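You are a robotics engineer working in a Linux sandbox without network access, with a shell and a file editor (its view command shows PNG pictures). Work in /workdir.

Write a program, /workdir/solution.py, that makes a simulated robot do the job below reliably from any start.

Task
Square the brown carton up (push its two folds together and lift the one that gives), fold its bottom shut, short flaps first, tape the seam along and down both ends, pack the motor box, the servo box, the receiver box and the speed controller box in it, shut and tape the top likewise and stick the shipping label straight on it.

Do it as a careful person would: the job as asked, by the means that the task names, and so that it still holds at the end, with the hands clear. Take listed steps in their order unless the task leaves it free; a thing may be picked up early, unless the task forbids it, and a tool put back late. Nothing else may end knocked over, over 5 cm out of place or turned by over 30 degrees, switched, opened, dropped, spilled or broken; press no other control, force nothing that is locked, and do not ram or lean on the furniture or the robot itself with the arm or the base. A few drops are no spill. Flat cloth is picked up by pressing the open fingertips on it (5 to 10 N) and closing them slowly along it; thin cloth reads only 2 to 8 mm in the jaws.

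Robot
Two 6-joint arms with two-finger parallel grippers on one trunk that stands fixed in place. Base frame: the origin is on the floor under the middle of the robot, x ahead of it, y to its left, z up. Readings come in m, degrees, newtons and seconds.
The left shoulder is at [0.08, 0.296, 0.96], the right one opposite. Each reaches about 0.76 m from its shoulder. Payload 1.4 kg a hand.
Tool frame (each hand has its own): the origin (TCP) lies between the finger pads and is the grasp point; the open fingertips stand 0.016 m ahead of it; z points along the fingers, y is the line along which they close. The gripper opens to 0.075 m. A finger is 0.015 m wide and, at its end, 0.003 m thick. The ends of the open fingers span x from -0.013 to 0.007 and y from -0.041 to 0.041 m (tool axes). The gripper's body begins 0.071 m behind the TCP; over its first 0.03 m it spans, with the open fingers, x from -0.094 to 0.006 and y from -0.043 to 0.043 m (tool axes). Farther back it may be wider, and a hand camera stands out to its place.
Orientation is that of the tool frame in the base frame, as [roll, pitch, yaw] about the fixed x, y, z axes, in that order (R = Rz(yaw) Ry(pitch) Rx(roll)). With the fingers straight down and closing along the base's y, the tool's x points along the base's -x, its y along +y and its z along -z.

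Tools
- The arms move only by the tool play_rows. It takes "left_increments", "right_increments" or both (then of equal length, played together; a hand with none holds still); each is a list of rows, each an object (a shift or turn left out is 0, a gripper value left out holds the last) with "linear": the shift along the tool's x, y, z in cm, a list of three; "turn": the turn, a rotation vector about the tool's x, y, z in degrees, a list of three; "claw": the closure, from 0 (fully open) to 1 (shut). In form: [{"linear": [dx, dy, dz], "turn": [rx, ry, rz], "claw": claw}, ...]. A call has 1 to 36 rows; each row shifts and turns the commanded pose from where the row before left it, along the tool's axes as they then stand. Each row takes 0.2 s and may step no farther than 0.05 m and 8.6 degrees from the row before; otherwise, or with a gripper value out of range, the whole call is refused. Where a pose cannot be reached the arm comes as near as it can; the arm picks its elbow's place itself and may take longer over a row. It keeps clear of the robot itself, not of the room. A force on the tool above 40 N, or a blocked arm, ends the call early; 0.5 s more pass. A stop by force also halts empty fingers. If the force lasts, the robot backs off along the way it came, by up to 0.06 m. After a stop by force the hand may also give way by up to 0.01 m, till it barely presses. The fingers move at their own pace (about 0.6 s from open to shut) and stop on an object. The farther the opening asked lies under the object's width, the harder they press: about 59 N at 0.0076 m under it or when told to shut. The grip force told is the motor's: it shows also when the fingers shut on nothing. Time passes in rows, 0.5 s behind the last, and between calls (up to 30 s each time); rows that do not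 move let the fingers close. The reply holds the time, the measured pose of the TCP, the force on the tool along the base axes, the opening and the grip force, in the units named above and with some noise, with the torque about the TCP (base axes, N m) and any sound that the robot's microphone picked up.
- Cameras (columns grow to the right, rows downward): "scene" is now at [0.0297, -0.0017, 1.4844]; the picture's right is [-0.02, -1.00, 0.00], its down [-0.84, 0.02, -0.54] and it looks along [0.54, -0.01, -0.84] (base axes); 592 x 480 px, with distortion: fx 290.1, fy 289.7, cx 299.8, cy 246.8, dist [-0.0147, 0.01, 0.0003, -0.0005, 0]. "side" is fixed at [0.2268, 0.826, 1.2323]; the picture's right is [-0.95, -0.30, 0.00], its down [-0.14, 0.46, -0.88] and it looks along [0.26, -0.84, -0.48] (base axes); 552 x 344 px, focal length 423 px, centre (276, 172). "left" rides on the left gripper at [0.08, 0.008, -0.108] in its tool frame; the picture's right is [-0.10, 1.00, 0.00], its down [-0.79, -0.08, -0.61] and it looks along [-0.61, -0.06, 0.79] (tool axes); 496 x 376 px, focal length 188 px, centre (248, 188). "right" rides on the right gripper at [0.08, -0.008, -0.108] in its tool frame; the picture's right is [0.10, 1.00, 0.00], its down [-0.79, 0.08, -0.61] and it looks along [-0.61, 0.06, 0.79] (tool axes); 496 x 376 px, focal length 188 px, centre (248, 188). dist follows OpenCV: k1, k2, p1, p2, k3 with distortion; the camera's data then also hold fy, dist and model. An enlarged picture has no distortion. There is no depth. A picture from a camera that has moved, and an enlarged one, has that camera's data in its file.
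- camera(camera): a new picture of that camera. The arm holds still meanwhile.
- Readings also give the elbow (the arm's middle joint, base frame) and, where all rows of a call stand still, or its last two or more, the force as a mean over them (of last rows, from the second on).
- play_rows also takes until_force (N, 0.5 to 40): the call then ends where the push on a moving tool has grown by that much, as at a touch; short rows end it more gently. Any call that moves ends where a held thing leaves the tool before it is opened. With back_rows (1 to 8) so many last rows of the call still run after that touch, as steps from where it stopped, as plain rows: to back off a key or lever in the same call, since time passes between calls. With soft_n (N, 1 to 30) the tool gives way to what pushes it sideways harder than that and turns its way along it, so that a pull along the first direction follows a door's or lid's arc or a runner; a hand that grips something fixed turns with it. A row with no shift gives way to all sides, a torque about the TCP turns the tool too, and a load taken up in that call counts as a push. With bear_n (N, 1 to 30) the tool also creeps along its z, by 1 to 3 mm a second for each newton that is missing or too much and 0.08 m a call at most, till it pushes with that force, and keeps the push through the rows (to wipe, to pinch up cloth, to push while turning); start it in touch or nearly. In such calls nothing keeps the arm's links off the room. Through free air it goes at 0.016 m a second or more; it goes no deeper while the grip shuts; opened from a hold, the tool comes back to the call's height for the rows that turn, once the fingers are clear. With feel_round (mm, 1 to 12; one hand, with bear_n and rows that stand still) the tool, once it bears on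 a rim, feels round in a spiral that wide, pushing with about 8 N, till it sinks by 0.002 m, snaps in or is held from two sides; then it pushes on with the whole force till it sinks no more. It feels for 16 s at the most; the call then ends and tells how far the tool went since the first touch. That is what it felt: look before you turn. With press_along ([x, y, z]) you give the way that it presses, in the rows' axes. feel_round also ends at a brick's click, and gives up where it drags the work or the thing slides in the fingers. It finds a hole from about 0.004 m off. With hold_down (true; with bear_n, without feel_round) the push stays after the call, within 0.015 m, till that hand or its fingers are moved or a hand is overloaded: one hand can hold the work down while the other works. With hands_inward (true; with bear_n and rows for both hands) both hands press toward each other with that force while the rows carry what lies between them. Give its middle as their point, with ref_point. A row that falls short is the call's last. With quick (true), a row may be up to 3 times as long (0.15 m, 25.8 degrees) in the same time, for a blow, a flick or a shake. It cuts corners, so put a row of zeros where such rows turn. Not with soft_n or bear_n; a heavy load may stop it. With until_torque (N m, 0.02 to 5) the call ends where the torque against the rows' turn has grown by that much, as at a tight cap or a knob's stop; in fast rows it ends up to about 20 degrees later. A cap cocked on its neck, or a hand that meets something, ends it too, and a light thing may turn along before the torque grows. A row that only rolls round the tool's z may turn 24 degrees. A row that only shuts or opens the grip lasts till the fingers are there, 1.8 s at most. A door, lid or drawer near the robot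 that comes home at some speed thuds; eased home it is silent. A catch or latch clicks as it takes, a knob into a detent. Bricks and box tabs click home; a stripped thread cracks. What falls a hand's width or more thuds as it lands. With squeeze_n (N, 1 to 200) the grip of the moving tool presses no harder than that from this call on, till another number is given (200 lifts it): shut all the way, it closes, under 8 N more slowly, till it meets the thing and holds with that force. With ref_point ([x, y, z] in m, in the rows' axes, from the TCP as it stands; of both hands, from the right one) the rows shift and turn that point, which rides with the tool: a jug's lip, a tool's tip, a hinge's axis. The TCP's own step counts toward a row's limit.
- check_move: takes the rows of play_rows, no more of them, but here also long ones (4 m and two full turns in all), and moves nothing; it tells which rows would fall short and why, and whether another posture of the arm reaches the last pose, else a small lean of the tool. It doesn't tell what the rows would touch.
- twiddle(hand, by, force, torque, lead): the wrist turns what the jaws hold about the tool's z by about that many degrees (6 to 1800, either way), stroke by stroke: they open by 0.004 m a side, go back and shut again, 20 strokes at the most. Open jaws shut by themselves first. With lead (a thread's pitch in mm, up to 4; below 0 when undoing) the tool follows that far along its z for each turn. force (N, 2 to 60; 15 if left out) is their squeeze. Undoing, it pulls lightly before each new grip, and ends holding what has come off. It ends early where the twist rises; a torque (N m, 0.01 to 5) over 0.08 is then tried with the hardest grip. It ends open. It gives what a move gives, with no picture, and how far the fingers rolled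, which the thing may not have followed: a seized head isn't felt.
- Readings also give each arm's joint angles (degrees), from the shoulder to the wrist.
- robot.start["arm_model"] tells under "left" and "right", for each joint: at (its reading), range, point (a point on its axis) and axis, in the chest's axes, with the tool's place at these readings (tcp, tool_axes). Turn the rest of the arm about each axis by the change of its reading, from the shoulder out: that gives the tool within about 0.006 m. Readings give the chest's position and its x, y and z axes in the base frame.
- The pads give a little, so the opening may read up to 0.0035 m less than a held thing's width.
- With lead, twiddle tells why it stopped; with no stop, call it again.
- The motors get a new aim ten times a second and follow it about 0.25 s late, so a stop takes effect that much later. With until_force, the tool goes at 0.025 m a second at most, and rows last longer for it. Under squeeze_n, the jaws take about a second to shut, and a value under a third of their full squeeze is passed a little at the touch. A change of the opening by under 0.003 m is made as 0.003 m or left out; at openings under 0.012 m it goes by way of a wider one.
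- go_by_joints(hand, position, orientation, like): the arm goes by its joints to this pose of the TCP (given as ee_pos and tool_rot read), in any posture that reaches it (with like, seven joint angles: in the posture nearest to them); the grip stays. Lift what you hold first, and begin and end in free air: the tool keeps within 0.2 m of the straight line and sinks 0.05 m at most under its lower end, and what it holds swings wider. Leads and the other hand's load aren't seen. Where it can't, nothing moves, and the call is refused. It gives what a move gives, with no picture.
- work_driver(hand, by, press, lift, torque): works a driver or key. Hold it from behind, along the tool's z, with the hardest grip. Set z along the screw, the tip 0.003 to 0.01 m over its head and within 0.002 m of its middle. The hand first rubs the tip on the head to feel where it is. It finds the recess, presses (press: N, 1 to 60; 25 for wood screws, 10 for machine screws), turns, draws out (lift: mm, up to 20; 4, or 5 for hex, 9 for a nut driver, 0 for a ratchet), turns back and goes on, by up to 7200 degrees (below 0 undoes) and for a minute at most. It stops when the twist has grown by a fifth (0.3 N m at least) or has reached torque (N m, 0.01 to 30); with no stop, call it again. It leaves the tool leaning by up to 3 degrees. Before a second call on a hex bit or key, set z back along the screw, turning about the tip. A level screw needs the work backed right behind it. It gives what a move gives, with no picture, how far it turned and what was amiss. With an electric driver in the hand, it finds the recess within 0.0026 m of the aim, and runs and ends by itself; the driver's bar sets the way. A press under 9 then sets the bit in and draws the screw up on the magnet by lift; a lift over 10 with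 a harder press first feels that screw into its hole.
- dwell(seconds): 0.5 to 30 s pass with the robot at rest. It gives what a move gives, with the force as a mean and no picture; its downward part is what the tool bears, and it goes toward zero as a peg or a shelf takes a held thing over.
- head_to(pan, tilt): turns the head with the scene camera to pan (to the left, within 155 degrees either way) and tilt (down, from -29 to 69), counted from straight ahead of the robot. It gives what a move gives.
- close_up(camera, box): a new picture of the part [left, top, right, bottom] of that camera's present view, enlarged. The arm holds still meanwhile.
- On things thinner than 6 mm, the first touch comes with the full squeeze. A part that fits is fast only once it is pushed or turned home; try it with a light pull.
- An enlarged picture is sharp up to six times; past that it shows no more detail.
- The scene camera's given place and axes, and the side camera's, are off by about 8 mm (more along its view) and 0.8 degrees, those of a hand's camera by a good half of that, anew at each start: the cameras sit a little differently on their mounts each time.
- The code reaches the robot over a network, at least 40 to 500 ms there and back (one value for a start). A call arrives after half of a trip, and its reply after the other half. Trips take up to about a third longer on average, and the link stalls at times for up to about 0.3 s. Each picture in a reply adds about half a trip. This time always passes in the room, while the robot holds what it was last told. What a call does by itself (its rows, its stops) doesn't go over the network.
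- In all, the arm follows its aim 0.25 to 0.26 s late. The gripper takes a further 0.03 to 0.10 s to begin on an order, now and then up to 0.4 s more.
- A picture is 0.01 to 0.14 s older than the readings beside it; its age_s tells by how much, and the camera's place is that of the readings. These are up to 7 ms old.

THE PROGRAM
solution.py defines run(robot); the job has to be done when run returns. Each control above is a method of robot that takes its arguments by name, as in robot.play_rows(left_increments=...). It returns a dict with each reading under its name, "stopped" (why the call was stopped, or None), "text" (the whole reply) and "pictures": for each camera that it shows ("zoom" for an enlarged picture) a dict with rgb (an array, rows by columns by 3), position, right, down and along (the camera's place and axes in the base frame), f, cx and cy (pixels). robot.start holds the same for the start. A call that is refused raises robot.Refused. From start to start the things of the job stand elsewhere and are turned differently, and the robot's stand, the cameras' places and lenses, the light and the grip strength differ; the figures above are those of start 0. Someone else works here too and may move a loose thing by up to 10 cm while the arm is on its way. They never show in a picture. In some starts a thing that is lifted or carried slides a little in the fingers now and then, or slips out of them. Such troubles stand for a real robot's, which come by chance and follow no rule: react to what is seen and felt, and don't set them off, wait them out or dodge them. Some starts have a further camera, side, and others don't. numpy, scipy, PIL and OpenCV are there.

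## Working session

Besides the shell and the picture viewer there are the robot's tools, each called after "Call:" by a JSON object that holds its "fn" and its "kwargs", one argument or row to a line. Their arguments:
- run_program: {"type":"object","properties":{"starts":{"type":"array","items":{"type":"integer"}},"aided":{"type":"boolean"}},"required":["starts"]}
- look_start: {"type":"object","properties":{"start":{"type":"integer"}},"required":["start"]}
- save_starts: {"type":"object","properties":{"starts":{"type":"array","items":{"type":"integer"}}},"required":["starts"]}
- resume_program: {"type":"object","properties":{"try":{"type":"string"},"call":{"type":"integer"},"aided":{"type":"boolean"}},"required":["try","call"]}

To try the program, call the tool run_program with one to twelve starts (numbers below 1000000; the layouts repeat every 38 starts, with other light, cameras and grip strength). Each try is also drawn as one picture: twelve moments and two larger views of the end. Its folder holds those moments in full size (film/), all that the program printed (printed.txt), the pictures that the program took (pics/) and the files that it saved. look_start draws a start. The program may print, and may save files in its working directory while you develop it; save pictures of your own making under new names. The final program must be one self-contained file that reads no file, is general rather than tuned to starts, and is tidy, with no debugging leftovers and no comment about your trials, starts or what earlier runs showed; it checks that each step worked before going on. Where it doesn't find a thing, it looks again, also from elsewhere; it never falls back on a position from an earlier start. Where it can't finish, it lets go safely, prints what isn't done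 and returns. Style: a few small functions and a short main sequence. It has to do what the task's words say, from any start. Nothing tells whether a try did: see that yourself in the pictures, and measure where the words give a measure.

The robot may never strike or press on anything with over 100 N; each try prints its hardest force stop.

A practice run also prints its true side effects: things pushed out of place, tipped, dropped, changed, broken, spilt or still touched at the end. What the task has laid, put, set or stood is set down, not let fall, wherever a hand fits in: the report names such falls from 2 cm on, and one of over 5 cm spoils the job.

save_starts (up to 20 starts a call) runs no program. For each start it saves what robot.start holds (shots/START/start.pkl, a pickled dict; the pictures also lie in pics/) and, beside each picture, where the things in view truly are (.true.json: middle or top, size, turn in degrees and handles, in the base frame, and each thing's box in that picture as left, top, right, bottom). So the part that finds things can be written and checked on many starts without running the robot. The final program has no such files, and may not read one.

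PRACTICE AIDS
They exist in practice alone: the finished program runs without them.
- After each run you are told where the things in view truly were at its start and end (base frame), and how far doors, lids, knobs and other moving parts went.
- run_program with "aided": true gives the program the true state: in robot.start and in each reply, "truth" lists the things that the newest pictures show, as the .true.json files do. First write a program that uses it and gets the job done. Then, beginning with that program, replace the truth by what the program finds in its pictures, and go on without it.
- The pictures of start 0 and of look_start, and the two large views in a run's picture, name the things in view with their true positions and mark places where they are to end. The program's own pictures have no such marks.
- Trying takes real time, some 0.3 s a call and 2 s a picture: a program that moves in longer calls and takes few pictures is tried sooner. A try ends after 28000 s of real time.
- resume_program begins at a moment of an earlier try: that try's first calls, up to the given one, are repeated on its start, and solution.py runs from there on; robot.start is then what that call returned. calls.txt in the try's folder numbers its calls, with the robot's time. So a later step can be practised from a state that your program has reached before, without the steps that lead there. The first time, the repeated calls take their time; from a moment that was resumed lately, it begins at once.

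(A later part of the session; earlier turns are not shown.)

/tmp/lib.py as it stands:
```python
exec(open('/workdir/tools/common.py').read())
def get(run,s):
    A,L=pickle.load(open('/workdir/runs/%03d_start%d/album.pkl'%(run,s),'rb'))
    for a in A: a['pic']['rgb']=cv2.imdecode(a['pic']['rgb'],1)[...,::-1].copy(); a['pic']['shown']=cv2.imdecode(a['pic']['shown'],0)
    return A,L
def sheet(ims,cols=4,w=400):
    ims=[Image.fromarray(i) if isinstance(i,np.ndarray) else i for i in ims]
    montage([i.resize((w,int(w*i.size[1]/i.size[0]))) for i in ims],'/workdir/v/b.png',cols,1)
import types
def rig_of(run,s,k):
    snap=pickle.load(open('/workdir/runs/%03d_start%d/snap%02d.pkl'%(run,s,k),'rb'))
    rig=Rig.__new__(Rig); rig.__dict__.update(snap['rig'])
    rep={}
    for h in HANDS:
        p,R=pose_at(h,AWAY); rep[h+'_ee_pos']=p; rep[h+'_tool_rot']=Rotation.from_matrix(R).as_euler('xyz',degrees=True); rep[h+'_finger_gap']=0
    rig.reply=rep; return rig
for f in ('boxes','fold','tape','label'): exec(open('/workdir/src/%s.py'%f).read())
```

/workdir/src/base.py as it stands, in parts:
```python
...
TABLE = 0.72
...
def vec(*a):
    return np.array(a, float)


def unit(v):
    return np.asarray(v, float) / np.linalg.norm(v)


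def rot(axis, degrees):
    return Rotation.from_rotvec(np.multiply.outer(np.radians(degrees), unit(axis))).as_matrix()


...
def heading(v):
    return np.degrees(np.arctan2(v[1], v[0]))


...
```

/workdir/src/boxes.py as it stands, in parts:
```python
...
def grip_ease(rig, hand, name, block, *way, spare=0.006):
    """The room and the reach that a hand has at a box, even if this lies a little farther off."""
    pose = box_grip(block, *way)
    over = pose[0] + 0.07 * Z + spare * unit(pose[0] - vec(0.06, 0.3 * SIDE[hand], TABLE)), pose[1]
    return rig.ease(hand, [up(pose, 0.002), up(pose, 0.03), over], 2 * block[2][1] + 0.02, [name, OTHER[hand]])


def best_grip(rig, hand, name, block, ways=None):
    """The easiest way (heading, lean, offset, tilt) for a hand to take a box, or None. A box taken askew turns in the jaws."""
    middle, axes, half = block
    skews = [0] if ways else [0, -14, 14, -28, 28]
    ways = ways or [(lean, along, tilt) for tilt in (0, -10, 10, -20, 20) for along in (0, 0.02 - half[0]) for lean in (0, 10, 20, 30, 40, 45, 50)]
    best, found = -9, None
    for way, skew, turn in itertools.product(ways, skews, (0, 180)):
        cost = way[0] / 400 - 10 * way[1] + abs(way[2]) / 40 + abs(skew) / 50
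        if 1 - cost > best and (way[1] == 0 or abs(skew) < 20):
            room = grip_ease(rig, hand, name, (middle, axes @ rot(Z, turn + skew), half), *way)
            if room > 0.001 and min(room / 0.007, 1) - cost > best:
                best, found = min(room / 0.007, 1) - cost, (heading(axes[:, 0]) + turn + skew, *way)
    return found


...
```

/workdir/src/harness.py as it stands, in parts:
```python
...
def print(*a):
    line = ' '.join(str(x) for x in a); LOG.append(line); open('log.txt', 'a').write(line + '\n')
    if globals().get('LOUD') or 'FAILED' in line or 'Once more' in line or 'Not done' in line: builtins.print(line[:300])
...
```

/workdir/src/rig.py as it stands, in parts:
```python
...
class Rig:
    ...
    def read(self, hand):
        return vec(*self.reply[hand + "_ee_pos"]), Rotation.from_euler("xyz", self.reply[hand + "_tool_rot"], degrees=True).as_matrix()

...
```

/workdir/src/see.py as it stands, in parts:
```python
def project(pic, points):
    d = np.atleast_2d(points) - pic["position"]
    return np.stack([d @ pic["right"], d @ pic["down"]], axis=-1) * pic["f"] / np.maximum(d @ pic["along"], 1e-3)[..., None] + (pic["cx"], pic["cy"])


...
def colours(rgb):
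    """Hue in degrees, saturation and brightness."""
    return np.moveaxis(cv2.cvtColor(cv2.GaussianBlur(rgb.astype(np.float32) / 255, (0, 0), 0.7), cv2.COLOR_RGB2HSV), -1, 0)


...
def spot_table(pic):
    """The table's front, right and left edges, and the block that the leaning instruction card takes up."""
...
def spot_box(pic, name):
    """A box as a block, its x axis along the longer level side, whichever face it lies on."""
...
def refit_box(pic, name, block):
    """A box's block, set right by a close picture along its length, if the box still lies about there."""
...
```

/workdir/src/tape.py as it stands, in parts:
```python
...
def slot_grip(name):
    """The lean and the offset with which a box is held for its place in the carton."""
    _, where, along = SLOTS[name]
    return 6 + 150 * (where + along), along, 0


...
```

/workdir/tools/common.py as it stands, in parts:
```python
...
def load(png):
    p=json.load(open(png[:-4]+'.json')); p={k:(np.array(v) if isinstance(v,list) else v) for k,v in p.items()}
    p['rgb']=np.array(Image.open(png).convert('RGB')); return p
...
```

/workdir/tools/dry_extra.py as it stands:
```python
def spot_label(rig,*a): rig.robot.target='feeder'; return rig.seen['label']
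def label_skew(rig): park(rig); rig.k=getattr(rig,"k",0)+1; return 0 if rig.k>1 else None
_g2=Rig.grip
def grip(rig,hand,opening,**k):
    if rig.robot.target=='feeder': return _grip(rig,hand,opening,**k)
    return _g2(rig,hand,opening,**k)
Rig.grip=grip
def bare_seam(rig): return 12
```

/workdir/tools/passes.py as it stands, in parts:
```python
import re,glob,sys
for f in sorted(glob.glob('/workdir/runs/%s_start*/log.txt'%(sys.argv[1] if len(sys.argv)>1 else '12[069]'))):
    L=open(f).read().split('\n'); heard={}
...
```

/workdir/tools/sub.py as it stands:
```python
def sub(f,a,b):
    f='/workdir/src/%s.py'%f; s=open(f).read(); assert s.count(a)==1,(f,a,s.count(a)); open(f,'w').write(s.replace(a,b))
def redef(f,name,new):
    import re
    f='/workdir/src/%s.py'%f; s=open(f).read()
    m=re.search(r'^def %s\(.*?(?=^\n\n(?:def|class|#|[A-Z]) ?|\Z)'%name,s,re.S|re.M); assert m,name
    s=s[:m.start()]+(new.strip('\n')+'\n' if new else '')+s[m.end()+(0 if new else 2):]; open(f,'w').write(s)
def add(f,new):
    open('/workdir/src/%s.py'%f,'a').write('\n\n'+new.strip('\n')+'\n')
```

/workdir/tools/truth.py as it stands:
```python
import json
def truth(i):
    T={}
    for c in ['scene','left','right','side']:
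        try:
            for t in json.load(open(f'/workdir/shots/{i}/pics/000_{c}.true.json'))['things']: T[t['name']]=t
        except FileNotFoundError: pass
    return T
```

```bash
cd /workdir; cat src/fold.py
```

```text
def stance(rig, height=TABLE):
    """The carton's middle at a height, the direction of its seam and the level direction to the right of that."""
    s = rot(Z, rig.carton[2]) @ X
    return vec(*rig.carton[:2], height), s, np.cross(s, Z)


def expect(rig, place=None, yaw=None, roll=None, angles={}):
    """Notes how the carton should stand after a move. angles: new values of shear and flaps by their index."""
    x = rig.carton.copy()
    x[:2], x[2] = x[:2] if place is None else place[:2], x[2] if yaw is None else yaw
    x[list(angles)] = list(angles.values())
    note_carton(rig, x, rig.roll if roll is None else roll)


def come_to_carton(rig, poses, openings={}):
    """Takes one or both hands to poses near the carton, and makes sure that it is still there."""
    for hand in sorted(poses, reverse=True):
        rig.travel(hand, poses[hand], opening=openings.get(hand, 0))
    before = rig.carton
    if follow_carton(rig, 0.11) > 0.012:
        raise Trouble("the carton has been moved")
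    note_carton(rig, before, rig.roll)


def drag_flat(rig, goal):
    """Slides the flat carton toward a goal under two fingertips, as upright as the reach allows, lest they dig in."""
    start = rig.carton

    def tip(hand, part, height=0.0, force=0 * Z):
        x = start + part * (goal - start)
        place = vec(*x[:2], TABLE + 0.009 + height) + rot(Z, x[2] - start[2]) @ spots[hand]
        return loaded(hand, at(place, leaning(180 - splay * SIDE[hand], tilt, 0)), force)
    found = []
    for (splay, tilt), near, shift, turn in itertools.product(((0, 10), (0, 20), (20, 30), (45, 38)), (0, 0.03, 0.06), (0, -0.04, 0.04), (0, -20, 20)):
        spots = {hand: vec(-near, shift, 0) + 0.085 * SIDE[hand] * rot(Z, turn) @ Y for hand in HANDS}
        if (np.abs(np.array(list(spots.values())) @ rot(Z, start[2]))[:, :2] < (0.16, 0.11)).all():
            room = 0.012
            for part in (0, 0.35, 0.7, 1):
                balls = [rig.balls(hand, rig.joints(hand, tip(hand, part)), 0) for hand in HANDS]
                room = min(room, clearance(balls[0], [], balls[1][0])[0] / 2, *[rig.ease(hand, [tip(hand, part), tip(hand, part, 0.04)], 0, ["table", "carton", OTHER[hand]]) for hand in HANDS])
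                found += [(room + 0.01 * part - tilt / 9000 - near / 90, spots, splay, tilt, part)] * (part > 0)
    _, spots, splay, tilt, part = max(found, key=lambda f: f[0])
    come_to_carton(rig, {hand: tip(hand, 0, 0.04) for hand in HANDS})
    pull = {hand: 6 * unit(tip(hand, part)[0] - tip(hand, 0)[0] + 1e-6) - 8 * Z for hand in HANDS}
    ways = {hand: [tip(hand, 0, 0.008), tip(hand, 0, 0, -8 * Z), *[tip(hand, t * part, 0, pull[hand]) for t in np.linspace(0.1, 1, 7)],
                   tip(hand, part, 0, -4 * Z), tip(hand, part, 0.04)] for hand in HANDS}
    end = start + part * (goal - start)
    expect(rig, end, end[2])
    must(rig, ways, step=0.012)


def lay_straight(rig):
    def straight():
        x = find_carton(rig)
        return np.abs(x[:2] - goal[:2]).max() < 0.025 and abs(x[2] - 90) < 8 and squaring_room(rig, x) > min(0.003, squaring_room(rig, goal) - 0.015)
    goal = flat_goal(rig)
    persist(rig, straight, lambda: drag_flat(rig, goal), "the flat carton does not come to lie straight", 6)


def fold_tips(x, off, height=0.0):
    """Poses of the shut fingertips so far outside the flat carton's two folds."""
    axes = rot(Z, x[2] - 90)
    return {hand: at(vec(*x[:2], TABLE + 0.002 + height) + SIDE[hand] * (0.18 + off) * axes[:, 1], axes @ rot(Z, swing) @ rot(X, tilt) @ DOWN)
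            for hand, swing, tilt in (("left", 10, -40), ("right", 0, 53))}


def push_folds(rig, higher):
    """Pushes the two folds together, lifts the right one, and leads it on past square so that the creases take a set."""
    middle, s, n = stance(rig)
    level, stop = rot(Z, rig.carton[2] - 90) @ DOWN, fold_tips(rig.carton, 0)["left"][1]
    off = {"left": 0.007, "right": 0.02}
    come_to_carton(rig, {hand: fold_tips(rig.carton, off[hand], 0.035)[hand] for hand in HANDS})
    must(rig, {hand: [fold_tips(rig.carton, off[hand], height)[hand] for height in (0.008, -0.004)] for hand in HANDS}, step=0.005)
    floor = {hand: rig.tip(hand)[2] + 0.00013 * rig.force(hand)[2] for hand in HANDS}
    anchor = vec(*rig.tip("left")[:2], floor["left"])

    def left(force):
        return loaded("left", at(anchor, stop), -force * unit(0.6 * s + Z))

    def right(angle, tilt, lift, force, beyond=0.0):
        place = anchor - (0.21 + 0.15 * cosd(angle) + beyond) * s + (0.15 * sind(angle) + floor["right"] - floor["left"] + lift) * Z
        return loaded("right", at(place, rot(n, tilt) @ level), force)

    def pushing(*steps):
        return {"left": [left(6 + 0.5 * push) for _, push, _, _ in steps],
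                "right": [right(angle, tilt, lift, push * unit((0.21 + 0.15 * cosd(angle)) * s - (0.15 * sind(angle) + lift) * Z)) for angle, push, tilt, lift in steps]}
    # the fold gives only to a fingertip that meets it between its two layers
    lift = higher
    for beyond in (0.027, 0.019, 0.012, 0.005):
        must(rig, {"left": [left(8)], "right": [right(0, 53, lift, 0 * Z, beyond)]})
        lift += 0.8 * (floor["right"] + higher - rig.tip("right")[2])
    must(rig, {"right": [right(0, 53, lift, 0 * Z, -0.003)]}, step=0.004)
    expect(rig, middle + 0.07 * s, angles={3: 85})
    must(rig, pushing((2, 8, 53, 0.001), (2, 16, 53, 0.016), (5, 20, 55, 0.026), (15, 17, 55, 0.021), (30, 11, 55, 0.016), (45, 7, 55, 0.016)), step=0.008)
    if not rig.move(pushing((60, 5, 55, 0.011), (75, 4, 50, 0.006), (90, 4, 45, 0.001), (100, 4, 40, -0.002)), step=0.008, until_force=22):
        rig.move({"right": [right(angle, 53, 0.016, 0 * Z) for angle in (60, 45, 30, 15)] + [right(0, 53, 0.01, 0 * Z, 0.03)]}, step=0.012)
        expect(rig, middle, angles={3: 2})
        raise Trouble("the fold has not given")
    must(rig, {"right": [right(100, 35, 0.002, 3 * s - 8 * Z, 0.006)]}, step=0.004)
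    must(rig, {"left": [at(anchor + 0.02 * s + 0.03 * Z, stop), at(anchor + 0.06 * s + 0.1 * Z, rot(n, 10) @ stop)]})
    park(rig, ["left"])
    must(rig, {"right": [right(angle, 35, 0.002, 3 * s - 8 * Z, 0.006) for angle in (110, 120, 130, 142)]}, step=0.008)
    rig.reply = rig.robot.dwell(seconds=15)
    must(rig, {"right": [right(angle, 35, 0.005, -8 * Z, 0.006) for angle in range(140, 79, -10)] + [right(80, 35, 0.04, 0 * Z, 0.02)]}, step=0.012)


def rack(rig, last):
    """Leads the upper wall over to an angle under one fingertip, holds it there and lets it come back."""
    middle, s, _ = stance(rig)
    first = rig.carton[3]

    def top(angle, height=0.0, force=0 * Z):
        place = middle + (0.075 * cosd(first) + 0.04 - 0.15 * cosd(angle)) * s + (0.15 * sind(angle) + 0.007 + height) * Z
        return loaded("left", at(place, leaning(160, 20, 0)), force)
    rig.travel("left", top(first, 0.04), opening=0)
    must(rig, {"left": [top(angle, 0, 2 * np.sign(last - first) * s - 8 * Z) for angle in np.linspace(first, last, 9)]}, step=0.008)
    rig.reply = rig.robot.dwell(seconds=15)
    must(rig, {"left": [top(angle, 0.002, -8 * Z) for angle in np.linspace(last, 88, 8)] + [top(88, 0.04)]}, step=0.01)


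def square_up(rig):
    heights, angles = itertools.cycle((0.006, 0.0045, 0.0075)), itertools.chain([112], itertools.count(146, 4))

    def act():
        if rig.carton[3] < 8:
            lay_straight(rig)
            push_folds(rig, next(heights))
        else:
            rack(rig, min(next(angles), 160))
    persist(rig, lambda: find_carton(rig, [(3, np.arange(2, 110, 2))])[3] > 83, act, "the carton does not square up", 6)


def wall_tip(hand, place, yaw, off=0.0, force=0.0):
    """A shut fingertip at an end wall. The right hand turns along, or the finger's flank would meet the wall."""
    out, swing = SIDE[hand] * rot(Z, yaw) @ X, (yaw - 90) * (hand == "right")
    return loaded(hand, at(place + (0.1126 + off) * out, leaning(105 * SIDE[hand] + swing / 2, 45, 20 + swing)), -force * out)


def carry(rig, way, goal, roll):
    """Takes the carton by its end walls between two fingertips, on which it can turn, and leads them through places and yaws."""
    def tips(*steps):
        return {hand: [up(wall_tip(hand, *where, off, force), max(off - 0.015, 0)) for where, off, force in steps] for hand in HANDS}
    # till its bottom is taped, the carton shears under a firm pinch
    pinch = 15 if rig.carton[4:6].min() > 85 else 10
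    come_to_carton(rig, first_of(tips((way[0], 0.032, 0))))
    must(rig, tips((way[0], 0.012, 0), (way[0], -0.002, 0), (way[0], 0, pinch)), step=0.006)
    must(rig, tips((way[1], 0, pinch)), step=0.005)
    if np.linalg.norm(rig.tip("left") - rig.tip("right")) > 0.203:
        expect(rig, goal, way[-1][1], roll)
    else:
        way = way[:1] * 3
    must(rig, tips(*[(where, 0, pinch) for where in way[2:]], (way[-1], 0, 0), (way[-1], 0.025, 0)), step=0.012)


def slide_way(start, yaw, goal, goal_yaw):
    return [(start + (vec(*goal[:2], start[2]) - start) * t, yaw + (goal_yaw - yaw) * t) for t in np.linspace(0, 1, 7)]


def move_carton(rig, goal, yaw, slack=0.012, twist=4):
    """Slides and turns the standing carton to a place."""
    def there():
        x = find_carton(rig)
        return np.linalg.norm(x[:2] - goal) < slack and abs(x[2] - yaw) < twist

    def act():
        carry(rig, slide_way(stance(rig, HINGE[rig.roll] - 0.025)[0], rig.carton[2], goal, yaw), goal, rig.roll)
    persist(rig, there, act, "the carton does not come to its place")


def tip_over(rig, goal):
    """Rolls the carton a quarter turn away from the robot, over its far edge, and slides it to a place."""
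    near, high, depth, tall = {90: (0.055, 0.155, 0.0785, 0.1265), 180: (0.035, 0.0865, 0.0525, 0.0785)}[rig.roll]
    middle, s, n = stance(rig, TABLE + high)
    back, foot = near + depth, max(0.33, rig.edges[0] + 0.03)
    way = [(middle - near * n, rig.carton[2])]
    if abs(rig.carton[2] - 90) > 15:
        way = slide_way(*way[0], vec(foot + 0.01, goal[1]), 90)
    (start, yaw), balance = way[-1], np.degrees(np.arctan2(back, high))
    arc = [vec(foot + high * sind(t) - back * cosd(t), goal[1], TABLE + high * cosd(t) + back * sind(t))
           for t in np.r_[np.linspace(0, balance, 5)[1:], np.linspace(balance, 90, 5)[1:]]]
    way += [(vec(*(start + (arc[3] - start) * t)[:2], p[2] + 0.008 * t), yaw + (90 - yaw) * t) for t, p in zip((0.08, 0.38, 0.7, 1), arc)]
    # the edge may have stayed behind, so the arc runs out wide
    way += [(p + 0.009 * k * X, 90) for k, p in enumerate(arc[4:])] + [(arc[-1] + vec(0.03, 0, -0.005), 90), (vec(goal[0] + high - tall, goal[1], arc[-1][2] - 0.002), 90)]
    carry(rig, way, goal, rig.roll + 90)


def flap_way(rig, goal, hand, splay, pitch):
    """Poses at the lying carton's upper long flap as it rolls onto its far end. The hand turns along from the given pitch on."""
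    middle, s, n = stance(rig)
    foot, way = middle + 0.126 * n, []
    grip = -0.23 * n - 0.075 * cosd(rig.carton[3]) * s + (0.005 + 0.15 * sind(rig.carton[3])) * Z
    for roll in (0, pitch / 2, *np.linspace(pitch, 90, 7)):
        part = max(roll - pitch, 0) / (90 - pitch)
        turn = rot(Z, part * (90 - rig.carton[2]))
        place = foot + part * (vec(goal[0] - 0.0785, goal[1], TABLE) - foot) + 0.014 * (part > 0) * Z + turn @ rot(s, roll) @ grip
        way.append((place, turn @ rot(s, max(roll, pitch)) @ frame(cosd(splay) * n - sind(splay) * SIDE[hand] * s, x=SIDE[hand] * s)))
    return [drawn_back(way[0], 0.06), *way, up(way[-1], -0.012)]


def raise_by_flap(rig, goal):
    """Lifts the lying carton's near end on one finger till its flap can be gripped, and stands it on its far end."""
    if rig.carton[3] < 73:
        square_up(rig)
    ways = [(hand, flap_way(rig, goal, hand, splay, pitch), pitch) for hand in HANDS for splay in (45, 30) for pitch in (28, 36, 44)]
    hand, way, _ = max(ways, key=lambda w: min(rig.ease(*w[:2], 0.04, ["carton"]), 0.018) - w[2] / 1500)
    come_to_carton(rig, {hand: way[0]}, {hand: 0.04})
    must(rig, {hand: way[1:4]}, step=0.012)
    rig.grip(hand, 0)
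    expect(rig, goal, 90, 90)
    must(rig, {hand: way[4:]}, step=0.015, turn=4)
    rig.grip(hand, 0.04)
    must(rig, {hand: [drawn_back(way[-1], 0.07)]})


def roll_to(rig, roll, goal):
    def there():
        find_carton(rig, rolls=[roll - 90, roll])
        return rig.roll == roll
    persist(rig, there, lambda: (tip_over if rig.roll else raise_by_flap)(rig, goal), "the carton does not tip over")


def unshear(rig):
    """Takes the standing carton by its two short flaps, and sets them square to its sides."""
    def grips(*steps):
        return {hand: [at(place + height * Z + 0.1068 * SIDE[hand] * rot(Z, yaw) @ X, rot(Z, yaw + skew - 90) @ rot(Y, -30) @ DOWN)
                       for place, yaw, skew, height in steps] for hand in HANDS}
    now = stance(rig, HINGE[90] + 0.025)[0], rig.carton[2], rig.carton[3] - 90
    goal = vec(*rolling_place(rig), now[0][2]), 90
    come_to_carton(rig, first_of(grips((*now, 0.07))), {hand: OPEN for hand in HANDS})
    must(rig, grips((*now, 0)), step=0.015)
    must(rig, grips((*now, 0)), claw=1)
    expect(rig, *goal, angles={3: 90, 6: 0, 7: 0})
    must(rig, grips((*now, 0.006), (*goal, -now[2] / 3, 0.006)), step=0.01, turn=3)
    rig.reply = rig.robot.dwell(seconds=5)
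    must(rig, grips((*goal, 0, 0.006), (*goal, 0, 0.001)), step=0.005, turn=3)
    must(rig, grips((*goal, 0, 0.001)), claw=0.5)
    must(rig, grips((*goal, 0, 0.07)), step=0.02)


def set_square(rig):
    """Sees to it that the open carton stands square and straight before the robot."""
    def square():
        x = find_carton(rig)
        return abs(x[3] - 90) < 5 and abs(x[2] - 90) < 12 and np.linalg.norm(x[:2] - rolling_place(rig)) < 0.03
    if rig.roll == 90 and rig.carton[6:8].max() < 45:
        persist(rig, square, lambda: unshear(rig), "the carton does not stay square")
    else:
        move_carton(rig, rolling_place(rig) if rig.roll == 90 else packing_place(rig), 90, 0.03, 12)


def stand_up(rig):
    roll_to(rig, 90, rolling_place(rig))
    set_square(rig)


def flap_spot(hinge, inward, angle, radius, off):
    """A place so far along a flap that is folded in by an angle, and so far off its outer face."""
    return hinge + radius * (sind(angle) * inward + cosd(angle) * Z) + off * (sind(angle) * Z - cosd(angle) * inward)


def short_tips(rig, *steps):
    """Poses of both hands' open fingers at the short flaps. steps: angle, lean, radius and distance from the flap."""
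    top, s, _ = stance(rig, HINGE[rig.roll] - 0.0035)
    return {hand: [at(flap_spot(top - 0.105 * inward, inward, angle, radius, off), frame(inward * sind(lean) - Z * cosd(lean), x=-inward))
                   for angle, lean, radius, off in steps] for hand in HANDS for inward in [-SIDE[hand] * s]}


def first_of(ways):
    return {hand: way[0] for hand, way in ways.items()}


def upper_flaps(rig, kind):
    """The indices of the upper pair of long (0) or short (2) flaps among the carton's values."""
    return [(4 if rig.roll == 90 else 8) + kind + k for k in (0, 1)]


def flap_angles(rig, kind, low, high):
    return find_carton(rig, [(k, np.arange(low, high, 3.0)) for k in upper_flaps(rig, kind)])[upper_flaps(rig, kind)]


def expect_flaps(rig, kind, angle):
    expect(rig, angles=dict.fromkeys(upper_flaps(rig, kind), angle))


def fold_short_flaps(rig):
    """Folds both short flaps in, far past level, and holds them there till they stay about level."""
    def act():
        set_square(rig)
        least = rig.carton[upper_flaps(rig, 2)].min()
        under = [(-80, 40, 0.115, 0.01), (-80, 40, 0.075, 0.01), (-70, 40, 0.065, 0.012)] if least < -25 else [(least, 40, 0.066, 0.03)]
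        fold = [(angle, 40, 0.058, 0.006) for angle in (-45, -20, 0, 20, 45, 70, 90) if angle > least - 6]
        over = [(110, 40, 0.058), (125, 36, 0.055)] + ([(150, 28, 0.05), (158, 18, 0.05)] if rig.roll == 90 else [(140, 30, 0.05), (152, 24, 0.05)])
        come_to_carton(rig, first_of(short_tips(rig, *under)), {hand: OPEN for hand in HANDS})
        must(rig, short_tips(rig, *under, *fold[:1]), step=0.02)
        expect_flaps(rig, 2, 86)
        must(rig, short_tips(rig, *fold[1:]), step=0.013)
        if min(rig.force(hand)[2] for hand in HANDS) > 14:
            expect_flaps(rig, 2, 20)
            raise Trouble("the short flaps jam")
        must(rig, short_tips(rig, *[(*step, 0.006) for step in over]), step=0.015)
        rig.reply = rig.robot.dwell(seconds=15)
        must(rig, short_tips(rig, *[(*step, 0.012) for step in over[::-1]], (90, 40, 0.058, 0.012), (65, 40, 0.058, 0.012), (30, 40, 0.07, 0.04)), step=0.02)
    persist(rig, lambda: flap_angles(rig, 2, -75, 110).min() > 72, act, "the short flaps do not stay down", 3)


def spread_short_flaps(rig):
    """Bends the short top flaps outward, so that a hand can get in."""
    def act():
        least = rig.carton[10:].max()
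        inside = short_tips(rig, (least, 40, 0.058, -0.034))
        come_to_carton(rig, {hand: up(way[0], 0.035) for hand, way in inside.items()}, {hand: OPEN for hand in HANDS})
        steps = [(angle, 40, 0.058, off) for angle, off in ((0, -0.022), (-20, -0.014), (-40, -0.008), (-60, -0.005), (-80, -0.005), (-100, -0.005), (-112, -0.005))]
        must(rig, {hand: inside[hand] + way for hand, way in short_tips(rig, *[step for step in steps if step[0] < least + 10]).items()}, step=0.015)
        expect_flaps(rig, 2, -62)
        rig.reply = rig.robot.dwell(seconds=3)
        must(rig, short_tips(rig, *[(angle, 40, 0.058, -0.008) for angle in (-100, -80, -60)], (-55, 40, 0.058, -0.04)), step=0.02)
    persist(rig, lambda: flap_angles(rig, 2, -90, 30).max() < -48, act, "the top flaps do not stay open", 3)


def spread_long_flaps(rig):
    """Bends the long top flaps a little outward, so that the short ones will pass. Flanks push their edges, since tips may dig in."""
    def flanks(*steps):
        top, s, n = stance(rig, HINGE[rig.roll])
        hands = (("left", -n, frame(0.15 * n - 0.42 * s - 0.9 * Z, x=-rot(Z, -25) @ n), vec(-0.022, 0, -0.005)),
                 ("right", n, rot(s, -25) @ frame(s * sind(40) - Z * cosd(40), x=-s), vec(0, 0.008, -0.02)))
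        return {hand: [loaded(hand, at(flap_spot(top - 0.0768 * inward, inward, angle, radius, off), R, point), -push * inward, point)
                       for angle, radius, off, push in steps] for hand, inward, R, point in hands}

    def act():
        come_to_carton(rig, first_of(flanks((0, 0.13, -0.02, 0))))
        must(rig, flanks((0, 0.075, -0.02, 0), (0, 0.075, 0, 0), (-10, 0.075, 0, 5), (-23, 0.075, 0, 7)), step=0.01)
        expect_flaps(rig, 0, -12)
        rig.reply = rig.robot.dwell(seconds=3)
        must(rig, flanks((-10, 0.075, 0, 0), (0, 0.08, -0.015, 0), (0, 0.13, -0.02, 0)), step=0.015)
    persist(rig, lambda: flap_angles(rig, 0, -36, 20).max() < -2, act, "the long top flaps do not stay open", 3)


def long_tip(rig, hand, angle, radius=0.061, off=0.004, push=0.0, down=0.0):
    """A hand's aim at its long flap: the left with one open finger, the right with the shut ones."""
    top, s, n = stance(rig, HINGE[rig.roll])
    inward, lean = SIDE[hand] * n, rot(Z, -120) @ s
    R = frame(n * sind(25) - Z * cosd(25), x=-s) if hand == "left" else frame(-lean * sind(55) - Z * cosd(55), x=lean)
    point = TIP + 0.039 * np.sign(R[:, 1] @ n) * (hand == "left") * Y
    return loaded(hand, at(flap_spot(top - 0.0768 * inward, inward, angle, radius, off), R, point), push * inward - down * Z, point)


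def crease_long_flaps(rig):
    """Folds each long flap down while the other hand steadies the carton. They spring back about half way."""
    tip = functools.partial(long_tip, rig)
    arc = ((8, 3.5, 0), (24, 5.5, 1), (40, 5, 3), (58, 3, 4.5), (75, 1.5, 6))
    first = min(0, *rig.carton[upper_flaps(rig, 0)])
    come_to_carton(rig, {hand: tip(hand, first, 0.07, 0.038 + first / 2000) for hand in HANDS}, {"left": OPEN})
    must(rig, {hand: [tip(hand, first, radius, 0.02), tip(hand, 0, radius)] for hand, radius in (("left", 0.061), ("right", 0.028))}, step=0.02)
    expect_flaps(rig, 0, 55)
    must(rig, {"left": [tip("left", angle, push=push, down=down) for angle, push, down in arc] + [tip("left", 90, 0.066, down=10)],
               "right": [tip("right", 0, 0.028, push=push) for _, push, _ in arc] + [tip("right", 0, 0.028)]}, step=0.006)
    must(rig, {"right": [tip("right", 0, 0.028, 0.012), tip("right", 0, off=0.012), tip("right", 0)]}, step=0.02)
    must(rig, {"right": [tip("right", angle, push=push, down=down) for angle, push, down in arc] + [tip("right", 90, 0.056, down=7)],
               "left": [tip("left", 90, 0.066, push=push, down=10) for _, push, _ in arc] + [tip("left", 90, 0.066, down=7)]}, step=0.008)
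    rig.reply = rig.robot.dwell(seconds=10)
    must(rig, {hand: [up(rig.pose(hand), 0.075)] for hand in HANDS})


def fold_long_flaps(rig):
    def act():
        move_carton(rig, rig.station, rig.seam)
        crease_long_flaps(rig)
    persist(rig, lambda: flap_angles(rig, 0, -30, 90).min() > 38, act, "the long flaps do not fold")
```

```bash
cd /workdir; grep -H "Once more\|FAILED" runs/12[069]_start*/log.txt | cut -c1-200 | sed 's/runs\///; s/\/log.txt//' 
```

```text
120_start11:Once more, since the servo box is not in the fingers.
120_start11:Once more, since the fold has not given.
120_start12:Once more, since the right arm was stopped on its way.
120_start12:Once more, since the right arm was stopped on its way.
120_start12:FAILED in stand_up call 290 File "solution.py", line 1382, in stand_up | File "solution.py", line 1349, in roll_to | File "solution.py", line 973, in persist | raise Trouble(w
120_start13:Once more, since a hand was stopped.
120_start13:Once more, since a hand was stopped.
120_start13:Once more, since the right hand cannot reach [ 0.53 -0.05  0.9 ].
120_start13:FAILED in fold_long_flaps call 543 File "solution.py", line 2045, in run | File "solution.py", line 1494, in fold_long_flaps | File "solution.py", line 973, in persist | raise
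120_start4:FAILED in lay_straight call 241 File "solution.py", line 2045, in run | File "solution.py", line 1209, in lay_straight | File "solution.py", line 973, in persist | raise Troubl
120_start8:FAILED in stand_up call 240 File "solution.py", line 1382, in stand_up | File "solution.py", line 1349, in roll_to | File "solution.py", line 973, in persist | raise Trouble(wh
120_start9:Once more, since the speed controller box has been moved.
120_start9:Once more, since the speed controller box has been moved.
120_start9:Once more, since the speed controller box is not in the fingers.
120_start9:Once more, since the speed controller box is not in the fingers.
120_start9:Once more, since the speed controller box has been moved.
120_start9:Once more, since the speed controller box has been moved.
126_start17:Once more, since the right hand cannot reach [0.62 0.03 0.94].
126_start17:Once more, since the right hand cannot reach [0.62 0.03 0.94].
126_start17:Once more, since the right hand cannot reach [0.62 0.03 0.94].
126_start17:Once more, since the right hand cannot reach [0.62 0.03 0.94].
126_start17:Once more, since the right hand cannot reach [0.62 0.03 0.94].
126_start17:FAILED in pack call 389 File "solution.py", line 2090, in run | File "solution.py", line 1881, in pack | File "solution.py", line 995, in persist | raise Trouble(what) | <run_
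126_start21:Once more, since the fold has not given.
126_start21:Once more, since a hand was stopped.
126_start22:Once more, since the speed controller box is not in the fingers.
126_start8:Once more, since the speed controller box is not in the fingers.
126_start8:Once more, since the speed controller box has been moved.
126_start8:Once more, since the speed controller box has been moved.
129_start23:Once more, since the speed controller box has been moved.
129_start27:Once more, since the speed controller box is not in the fingers.
129_start27:FAILED in tape_seam call 775 File "solution.py", line 2094, in run | File "solution.py", line 1818, in tape_seam | File "solution.py", line 995, in persist | raise Trouble(wha
129_start28:Once more, since a hand was stopped.
129_start31:Once more, since the servo box is not in the fingers.
129_start31:Once more, since the left arm was stopped on its way.
129_start31:Once more, since the left hand cannot reach [0.61 0.04 0.83].
129_start31:Once more, since the left hand cannot reach [0.61 0.04 0.83].
129_start31:Once more, since the left hand cannot reach [0.61 0.04 0.83].
129_start31:Once more, since the carton does not come to its place.
129_start31:Once more, since the left hand cannot reach [0.61 0.04 0.83].
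129_start31:Once more, since the left hand cannot reach [0.61 0.04 0.83].
129_start31:Once more, since the left hand cannot reach [0.61 0.04 0.83].
129_start31:Once more, since the left hand cannot reach [0.61 0.04 0.83].
129_start31:Once more, since the carton does not come to its place.
129_start31:FAILED in tape_seam call 733 File "solution.py", line 2094, in run | File "solution.py", line 1818, in tape_seam | File "solution.py", line 995, in persist | raise Trouble(wha
129_start33:Once more, since the table and its instruction card are not to be seen.
129_start33:Once more, since the table and its instruction card are not to be seen.
129_start33:FAILED in get_ready call 127 File "solution.py", line 2094, in run | File "solution.py", line 1979, in get_ready | File "solution.py", line 995, in persist | raise Trouble(wha
129_start34:Once more, since the speed controller box is not in the fingers.
129_start35:Once more, since the right arm was stopped on its way.
```

```bash
cd /workdir; grep -n -B6 -A3 "has been moved" runs/126_start8/log.txt runs/129_start23/log.txt | cut -c1-170 | head -70; grep -n "spare" src/*.py
```

```text
runs/126_start8/log.txt-101-   #414 carton r270 373 1 93 90 | 0 3 s0.16 err 2 -2 0 0 ?
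runs/126_start8/log.txt-102-   #425 carton r270 369 0 93 90 | -15 -6 s0.15 err 0 -3 0 -1 ?
runs/126_start8/log.txt-103-== 12 spread_long_flaps done: call 425, clock 1150, cpu 8
runs/126_start8/log.txt-104-   #432 carton r270 369 0 93 90 | -54 -60 s0.17 err 0 -4 0 -1 ?
runs/126_start8/log.txt-105-Once more, since the speed controller box is not in the fingers.
runs/126_start8/log.txt-106-   #449 carton r270 369 0 93 90 | -54 -60 s0.17 err 0 -3 0 -1 ?
runs/126_start8/log.txt:107:Once more, since the speed controller box has been moved.
runs/126_start8/log.txt-108-   #460 carton r270 369 0 93 90 | -54 -60 s0.17 err 0 -4 0 -1 ?
runs/126_start8/log.txt:109:Once more, since the speed controller box has been moved.
runs/126_start8/log.txt-110-   #471 carton r270 369 0 93 90 | -54 -60 s0.17 err 0 -3 0 -1 ?
runs/126_start8/log.txt-111-   #482 slide speed controller box 0.006 6 3 0
runs/126_start8/log.txt-112-   #484 slide speed controller box 0.006 14 4 -3
--
runs/129_start23/log.txt-85-   #414 carton r270 377 -1 94 90 | -60 -60 s0.13 err -2 0 0 0 ?
runs/129_start23/log.txt-86-== 11 spread_short_flaps done: call 414, clock 995, cpu 9
runs/129_start23/log.txt-87-   #415 carton r270 378 0 94 90 | 0 3 s0.16 err -1 1 0 0 ?
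runs/129_start23/log.txt-88-   #426 carton r270 388 0 93 90 | -15 -15 s0.17 err -2 0 0 0 ?
runs/129_start23/log.txt-89-== 12 spread_long_flaps done: call 426, clock 1047, cpu 8
runs/129_start23/log.txt-90-   #432 carton r270 388 0 93 90 | -60 -57 s0.18 err -2 0 0 0 ?
runs/129_start23/log.txt:91:Once more, since the speed controller box has been moved.
runs/129_start23/log.txt-92-   #442 carton r270 388 0 93 90 | -60 -57 s0.18 err -2 0 0 0 ?
runs/129_start23/log.txt-93-   #458 note speed controller box [ 0.392 -0.258  0.734] [-25. -23. -57.] 7
runs/129_start23/log.txt-94-   #484 carton r270 382 6 90 90 | -63 -57 s0.15 err -2 1 0 0 ?
src/boxes.py:50:def grip_ease(rig, hand, name, block, *way, spare=0.006):
src/boxes.py:53:    over = pose[0] + 0.07 * Z + spare * unit(pose[0] - vec(0.06, 0.3 * SIDE[hand], TABLE)), pose[1]
src/boxes.py:78:    if found is None or grip_ease(rig, hand, name, block, *way, spare=0) < -0.008:
src/rig.py:161:        spare = leeway(postures)
src/rig.py:162:        return spare if spare < 0 else min(spare, self.room(hand, gap, but)(postures).min())
```

```bash
cd /workdir; cat > /tmp/t1.py <<'E'
import os
exec(open('/tmp/lib.py').read())
A,L=get(126,8)
for a in A:
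    if 430<=a['call']<=480:
        t=a['truth'].get('speed controller box')
        print(a['call'],a['camera'],a['tag'],t and (np.round(t['centre'],3),round(t['yaw'])))
rig=rig_of(126,8,12)
for a in A:
    if 449<=a['call']<=478 and a['camera']=='scene':
        b=spot_box(a['pic'],'speed controller box')
        if b is not None:
            rig.seen['speed controller box']=b
            g=best_grip(rig,'right','speed controller box',b,[slot_grip('speed controller box')])
            print(a['call'],b[0],heading(b[1][:,0]),g, g and [grip_ease(rig,'right','speed controller box',(b[0],rot(Z,g[0]),b[2]),*g[1:],spare=s) for s in (0,0.006)])
    if 449<=a['call']<=478 and a['camera']=='right':
        r=refit_box(a['pic'],'speed controller box',rig.seen['speed controller box']); print('  hand',a['call'],r and (r[0],heading(r[1][:,0])))
E
python3 /tmp/t1.py
```

```text
432 scene pack (array([ 0.587, -0.183,  0.734]), 1)
433 scene pack (array([ 0.587, -0.183,  0.734]), 1)
434 scene pack (array([ 0.587, -0.183,  0.734]), 1)
436 right pack (array([ 0.587, -0.183,  0.734]), 1)
437 right pack (array([ 0.587, -0.183,  0.734]), 1)
445 right pack (array([ 0.602, -0.278,  0.734]), 3)
446 right pack (array([ 0.602, -0.278,  0.734]), 3)
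449 scene pack (array([ 0.602, -0.278,  0.734]), 3)
450 scene pack (array([ 0.602, -0.278,  0.734]), 3)
451 scene pack (array([ 0.602, -0.278,  0.734]), 3)
453 right pack (array([ 0.602, -0.278,  0.734]), 3)
454 right pack (array([ 0.602, -0.278,  0.734]), 3)
456 right pack (array([ 0.602, -0.278,  0.734]), 3)
457 right pack (array([ 0.602, -0.278,  0.734]), 3)
460 scene pack (array([ 0.602, -0.278,  0.734]), 3)
461 scene pack (array([ 0.602, -0.278,  0.734]), 3)
462 scene pack (array([ 0.602, -0.278,  0.734]), 3)
464 right pack (array([ 0.602, -0.278,  0.734]), 3)
465 right pack (array([ 0.602, -0.278,  0.734]), 3)
467 right pack (array([ 0.602, -0.278,  0.734]), 3)
468 right pack (array([ 0.602, -0.278,  0.734]), 3)
471 scene pack (array([ 0.602, -0.278,  0.734]), 3)
472 scene pack (array([ 0.602, -0.278,  0.734]), 3)
473 scene pack (array([ 0.602, -0.278,  0.734]), 3)
475 right pack (array([ 0.602, -0.278,  0.734]), 3)
476 right pack (array([ 0.602, -0.278,  0.734]), 3)
449 [ 0.5977 -0.2789  0.734 ] 2.0205113683469724 None None
450 [ 0.5984 -0.2785  0.734 ] 2.421472202195973 None None
451 [ 0.5981 -0.2785  0.734 ] 2.0205113683469724 None None
  hand 453 (array([ 0.602 , -0.2819,  0.734 ]), 2.481588126648506)
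  hand 454 (array([ 0.602 , -0.2817,  0.734 ]), 2.2860539816335237)Traceback (most recent call last):
  File "/tmp/t1.py", line 17, in <module>
    r=refit_box(a['pic'],'speed controller box',rig.seen['speed controller box']); print('  hand',a['call'],r and (r[0],heading(r[1][:,0])))
  File "<string>", line 204, in refit_box
  File "<string>", line 85, in __init__
    a = empty(shape, dtype, order, device=device)
ValueError: negative dimensions are not allowed
```

```bash
cd /workdir; cat > /tmp/e1.py <<'E'
exec(open('/workdir/tools/sub.py').read())
sub('boxes','*way, spare=0.006):\n    """The room and the reach that a hand has at a box, even if this lies a little farther off."""','*way, spare=0.0):\n    """The room and the reach that a hand has at a box, even if this lies so much farther off."""')
sub('boxes','(middle, axes @ rot(Z, turn + skew), half), *way)','(middle, axes @ rot(Z, turn + skew), half), *way, spare=spare)')
sub('boxes','skews = [0] if ways else [0, -14, 14, -28, 28]','skews, spare = ([0], 0.006) if ways else ([0, -14, 14, -28, 28], 0.0)')
sub('boxes','block, *way, spare=0) < -0.008','block, *way) < -0.008')
E
python3 /tmp/e1.py; (python3 tools/dry.py 1 32 8 9 > /tmp/dry.out 2>&1 &) ; cat > /tmp/t2.py <<'E'
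import os
exec(open('/tmp/lib.py').read())
A,L=get(129,33)
for a in A:
    if a['call']>50: print(a['call'],a['camera'],a['pic']['rgb'].shape,round(a['pic']['f']),end=' | ')
P=pickle.load(open('/workdir/v/paper.pkl','rb'))
print(); print(sorted(P), [(e['call'],e['tag']) for e in P[33]] if 33 in P else None, [(e['call'],e['tag']) for e in P[sorted(P)[0]]])
E
python3 /tmp/t2.py
```

```text
51 scene (483, 592, 3) 1923 | 53 scene (483, 592, 3) 1523 | 55 scene (483, 592, 3) 1819 | 57 scene (483, 592, 3) 1927 | 59 scene (483, 592, 3) 1574 | 62 scene (483, 592, 3) 649 | 63 scene (483, 592, 3) 695 | 64 scene (483, 592, 3) 721 | 65 scene (483, 592, 3) 318 | 66 scene (483, 592, 3) 362 | 67 scene (483, 592, 3) 290 | 69 scene (480, 592, 3) 272 | 71 scene (483, 592, 3) 1958 | 73 scene (483, 592, 3) 1872 | 75 scene (483, 592, 3) 1541 | 77 scene (483, 592, 3) 1819 | 79 scene (483, 592, 3) 1578 | 81 scene (483, 592, 3) 1618 | 83 scene (483, 592, 3) 1680 | 85 scene (483, 592, 3) 1985 | 87 scene (483, 592, 3) 1450 | 89 scene (483, 592, 3) 1673 | 91 scene (483, 592, 3) 1897 | 93 scene (483, 592, 3) 1616 | 98 scene (483, 592, 3) 1868 | 100 scene (483, 592, 3) 1817 | 102 scene (483, 592, 3) 1539 | 104 scene (483, 592, 3) 1720 | 106 scene (483, 592, 3) 1503 | 108 scene (483, 592, 3) 1574 | 110 scene (483, 592, 3) 1594 | 112 scene (483, 592, 3) 1923 | 114 scene (483, 592, 3) 1506 | 116 scene (483, 592, 3) 1794 | 118 scene (483, 592, 3) 1900 | 120 scene (483, 592, 3) 1556 | 122 scene (483, 592, 3) 646 | 123 scene (483, 592, 3) 688 | 124 scene (483, 592, 3) 713 | 125 scene (483, 592, 3) 315 | 126 scene (483, 592, 3) 360 | 127 scene (483, 592, 3) 289 | 
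[0, 1, 2, 3, 4, 5, 6, 7, 8, 9, 10, 11, 12, 13, 14, 15, 16, 17, 18, 20, 21, 22, 23, 24, 25, 26, 27, 28, 29, 30, 31, 32, 33, 34, 35] [(4, 'get_ready'), (62, 'get_ready'), (63, 'get_ready'), (64, 'get_ready'), (65, 'get_ready'), (66, 'get_ready'), (67, 'get_ready'), (69, 'get_ready'), (122, 'get_ready'), (123, 'get_ready'), (124, 'get_ready'), (125, 'get_ready'), (126, 'get_ready'), (127, 'get_ready')] [(4, 'get_ready'), (62, 'get_ready'), (63, 'get_ready'), (64, 'get_ready'), (65, 'get_ready'), (120, 'get_ready'), (121, 'get_ready'), (122, 'get_ready'), (123, 'get_ready'), (683, 'label_carton'), (684, 'label_carton'), (685, 'label_carton'), (686, 'label_carton'), (689, 'label_carton'), (690, 'label_carton'), (697, 'label_carton'), (712, 'label_carton'), (713, 'label_carton'), (714, 'label_carton'), (715, 'label_carton')]
```

```bash
cd /workdir; cat > /tmp/t3.py <<'E'
import os
exec(open('/tmp/lib.py').read())
P=pickle.load(open('/workdir/v/paper.pkl','rb'))
E=pickle.load(open('/workdir/v/lay.pkl','rb'))
def dec(e):
    p=dict(e['pic']); p['rgb']=cv2.imdecode(p['rgb'],1)[...,::-1].copy() if p['rgb'].ndim<3 else p['rgb']; return p
ims=[]
for s in sorted(P):
    es=[e for e in P[s] if e['tag']=='get_ready' and e['call']>50 and e['pic']['f']<340]
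    pic=dec(es[0])
    xs, ys = np.arange(0.14, 0.95, 0.004), np.arange(-0.7, 0.85, 0.004)
    uv = project(pic, np.stack(np.meshgrid(xs, ys, TABLE, indexing="ij"), axis=-1)[:, :, 0]).astype(np.float32) - 0.5
    top=cv2.remap(pic["rgb"], uv, None, cv2.INTER_LINEAR)
    h, sa, v = colours(top)
    wood = (np.abs(h - 38) < 18) & (sa > 0.22)
    light = np.median(v[wood & (v > 0.3)]); ws=np.median(sa[wood&(v>0.3)])
    m,ax,half=E[s]['card']
    c=m-0.075*vec(*unit(ax[:2,0]),0)
    sel=(np.abs(xs-c[0]-0.08)<0.05)[:,None]&(np.abs(ys-c[1])<0.08)
    r=spot_table(pic)
    print(s,'wood s %.2f light %.2f'%(ws,light),'card s',np.percentile(sa[sel],[10,50,90]).round(2),'ratio %.2f'%(np.percentile(sa[sel],90)/ws),'v',np.percentile(v[sel],[10,50,90]).round(2), r and (np.round(r[1][0]-m,3), round(r[1][2][1]-half[1],3)))
    if s in (33,31,23,5): ims.append(top[::-1,::-1].copy())
sheet(ims,2,600)
E
python3 /tmp/t3.py; cat /tmp/dry.out
```

```text
0 wood s 0.44 light 0.93 card s [0.05 0.16 0.63] ratio 1.44 v [0.68 0.88 1.  ] (array([ 0.015,  0.085, -0.   ]), 0.0)
32 calls 367 cpu 14 4 tape_seam:arms -1(start_strip/roll_tape) tape_seam:arms -3(start_strip/roll_tape)
1 calls 368 cpu 15 4 tape_seam:arms -1(start_strip/roll_tape) tape_seam:arms -3(start_strip/roll_tape)Traceback (most recent call last):
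  File "/tmp/t3.py", line 10, in <module>
    pic=dec(es[0])
            ~~^^^
IndexError: list index out of range
```

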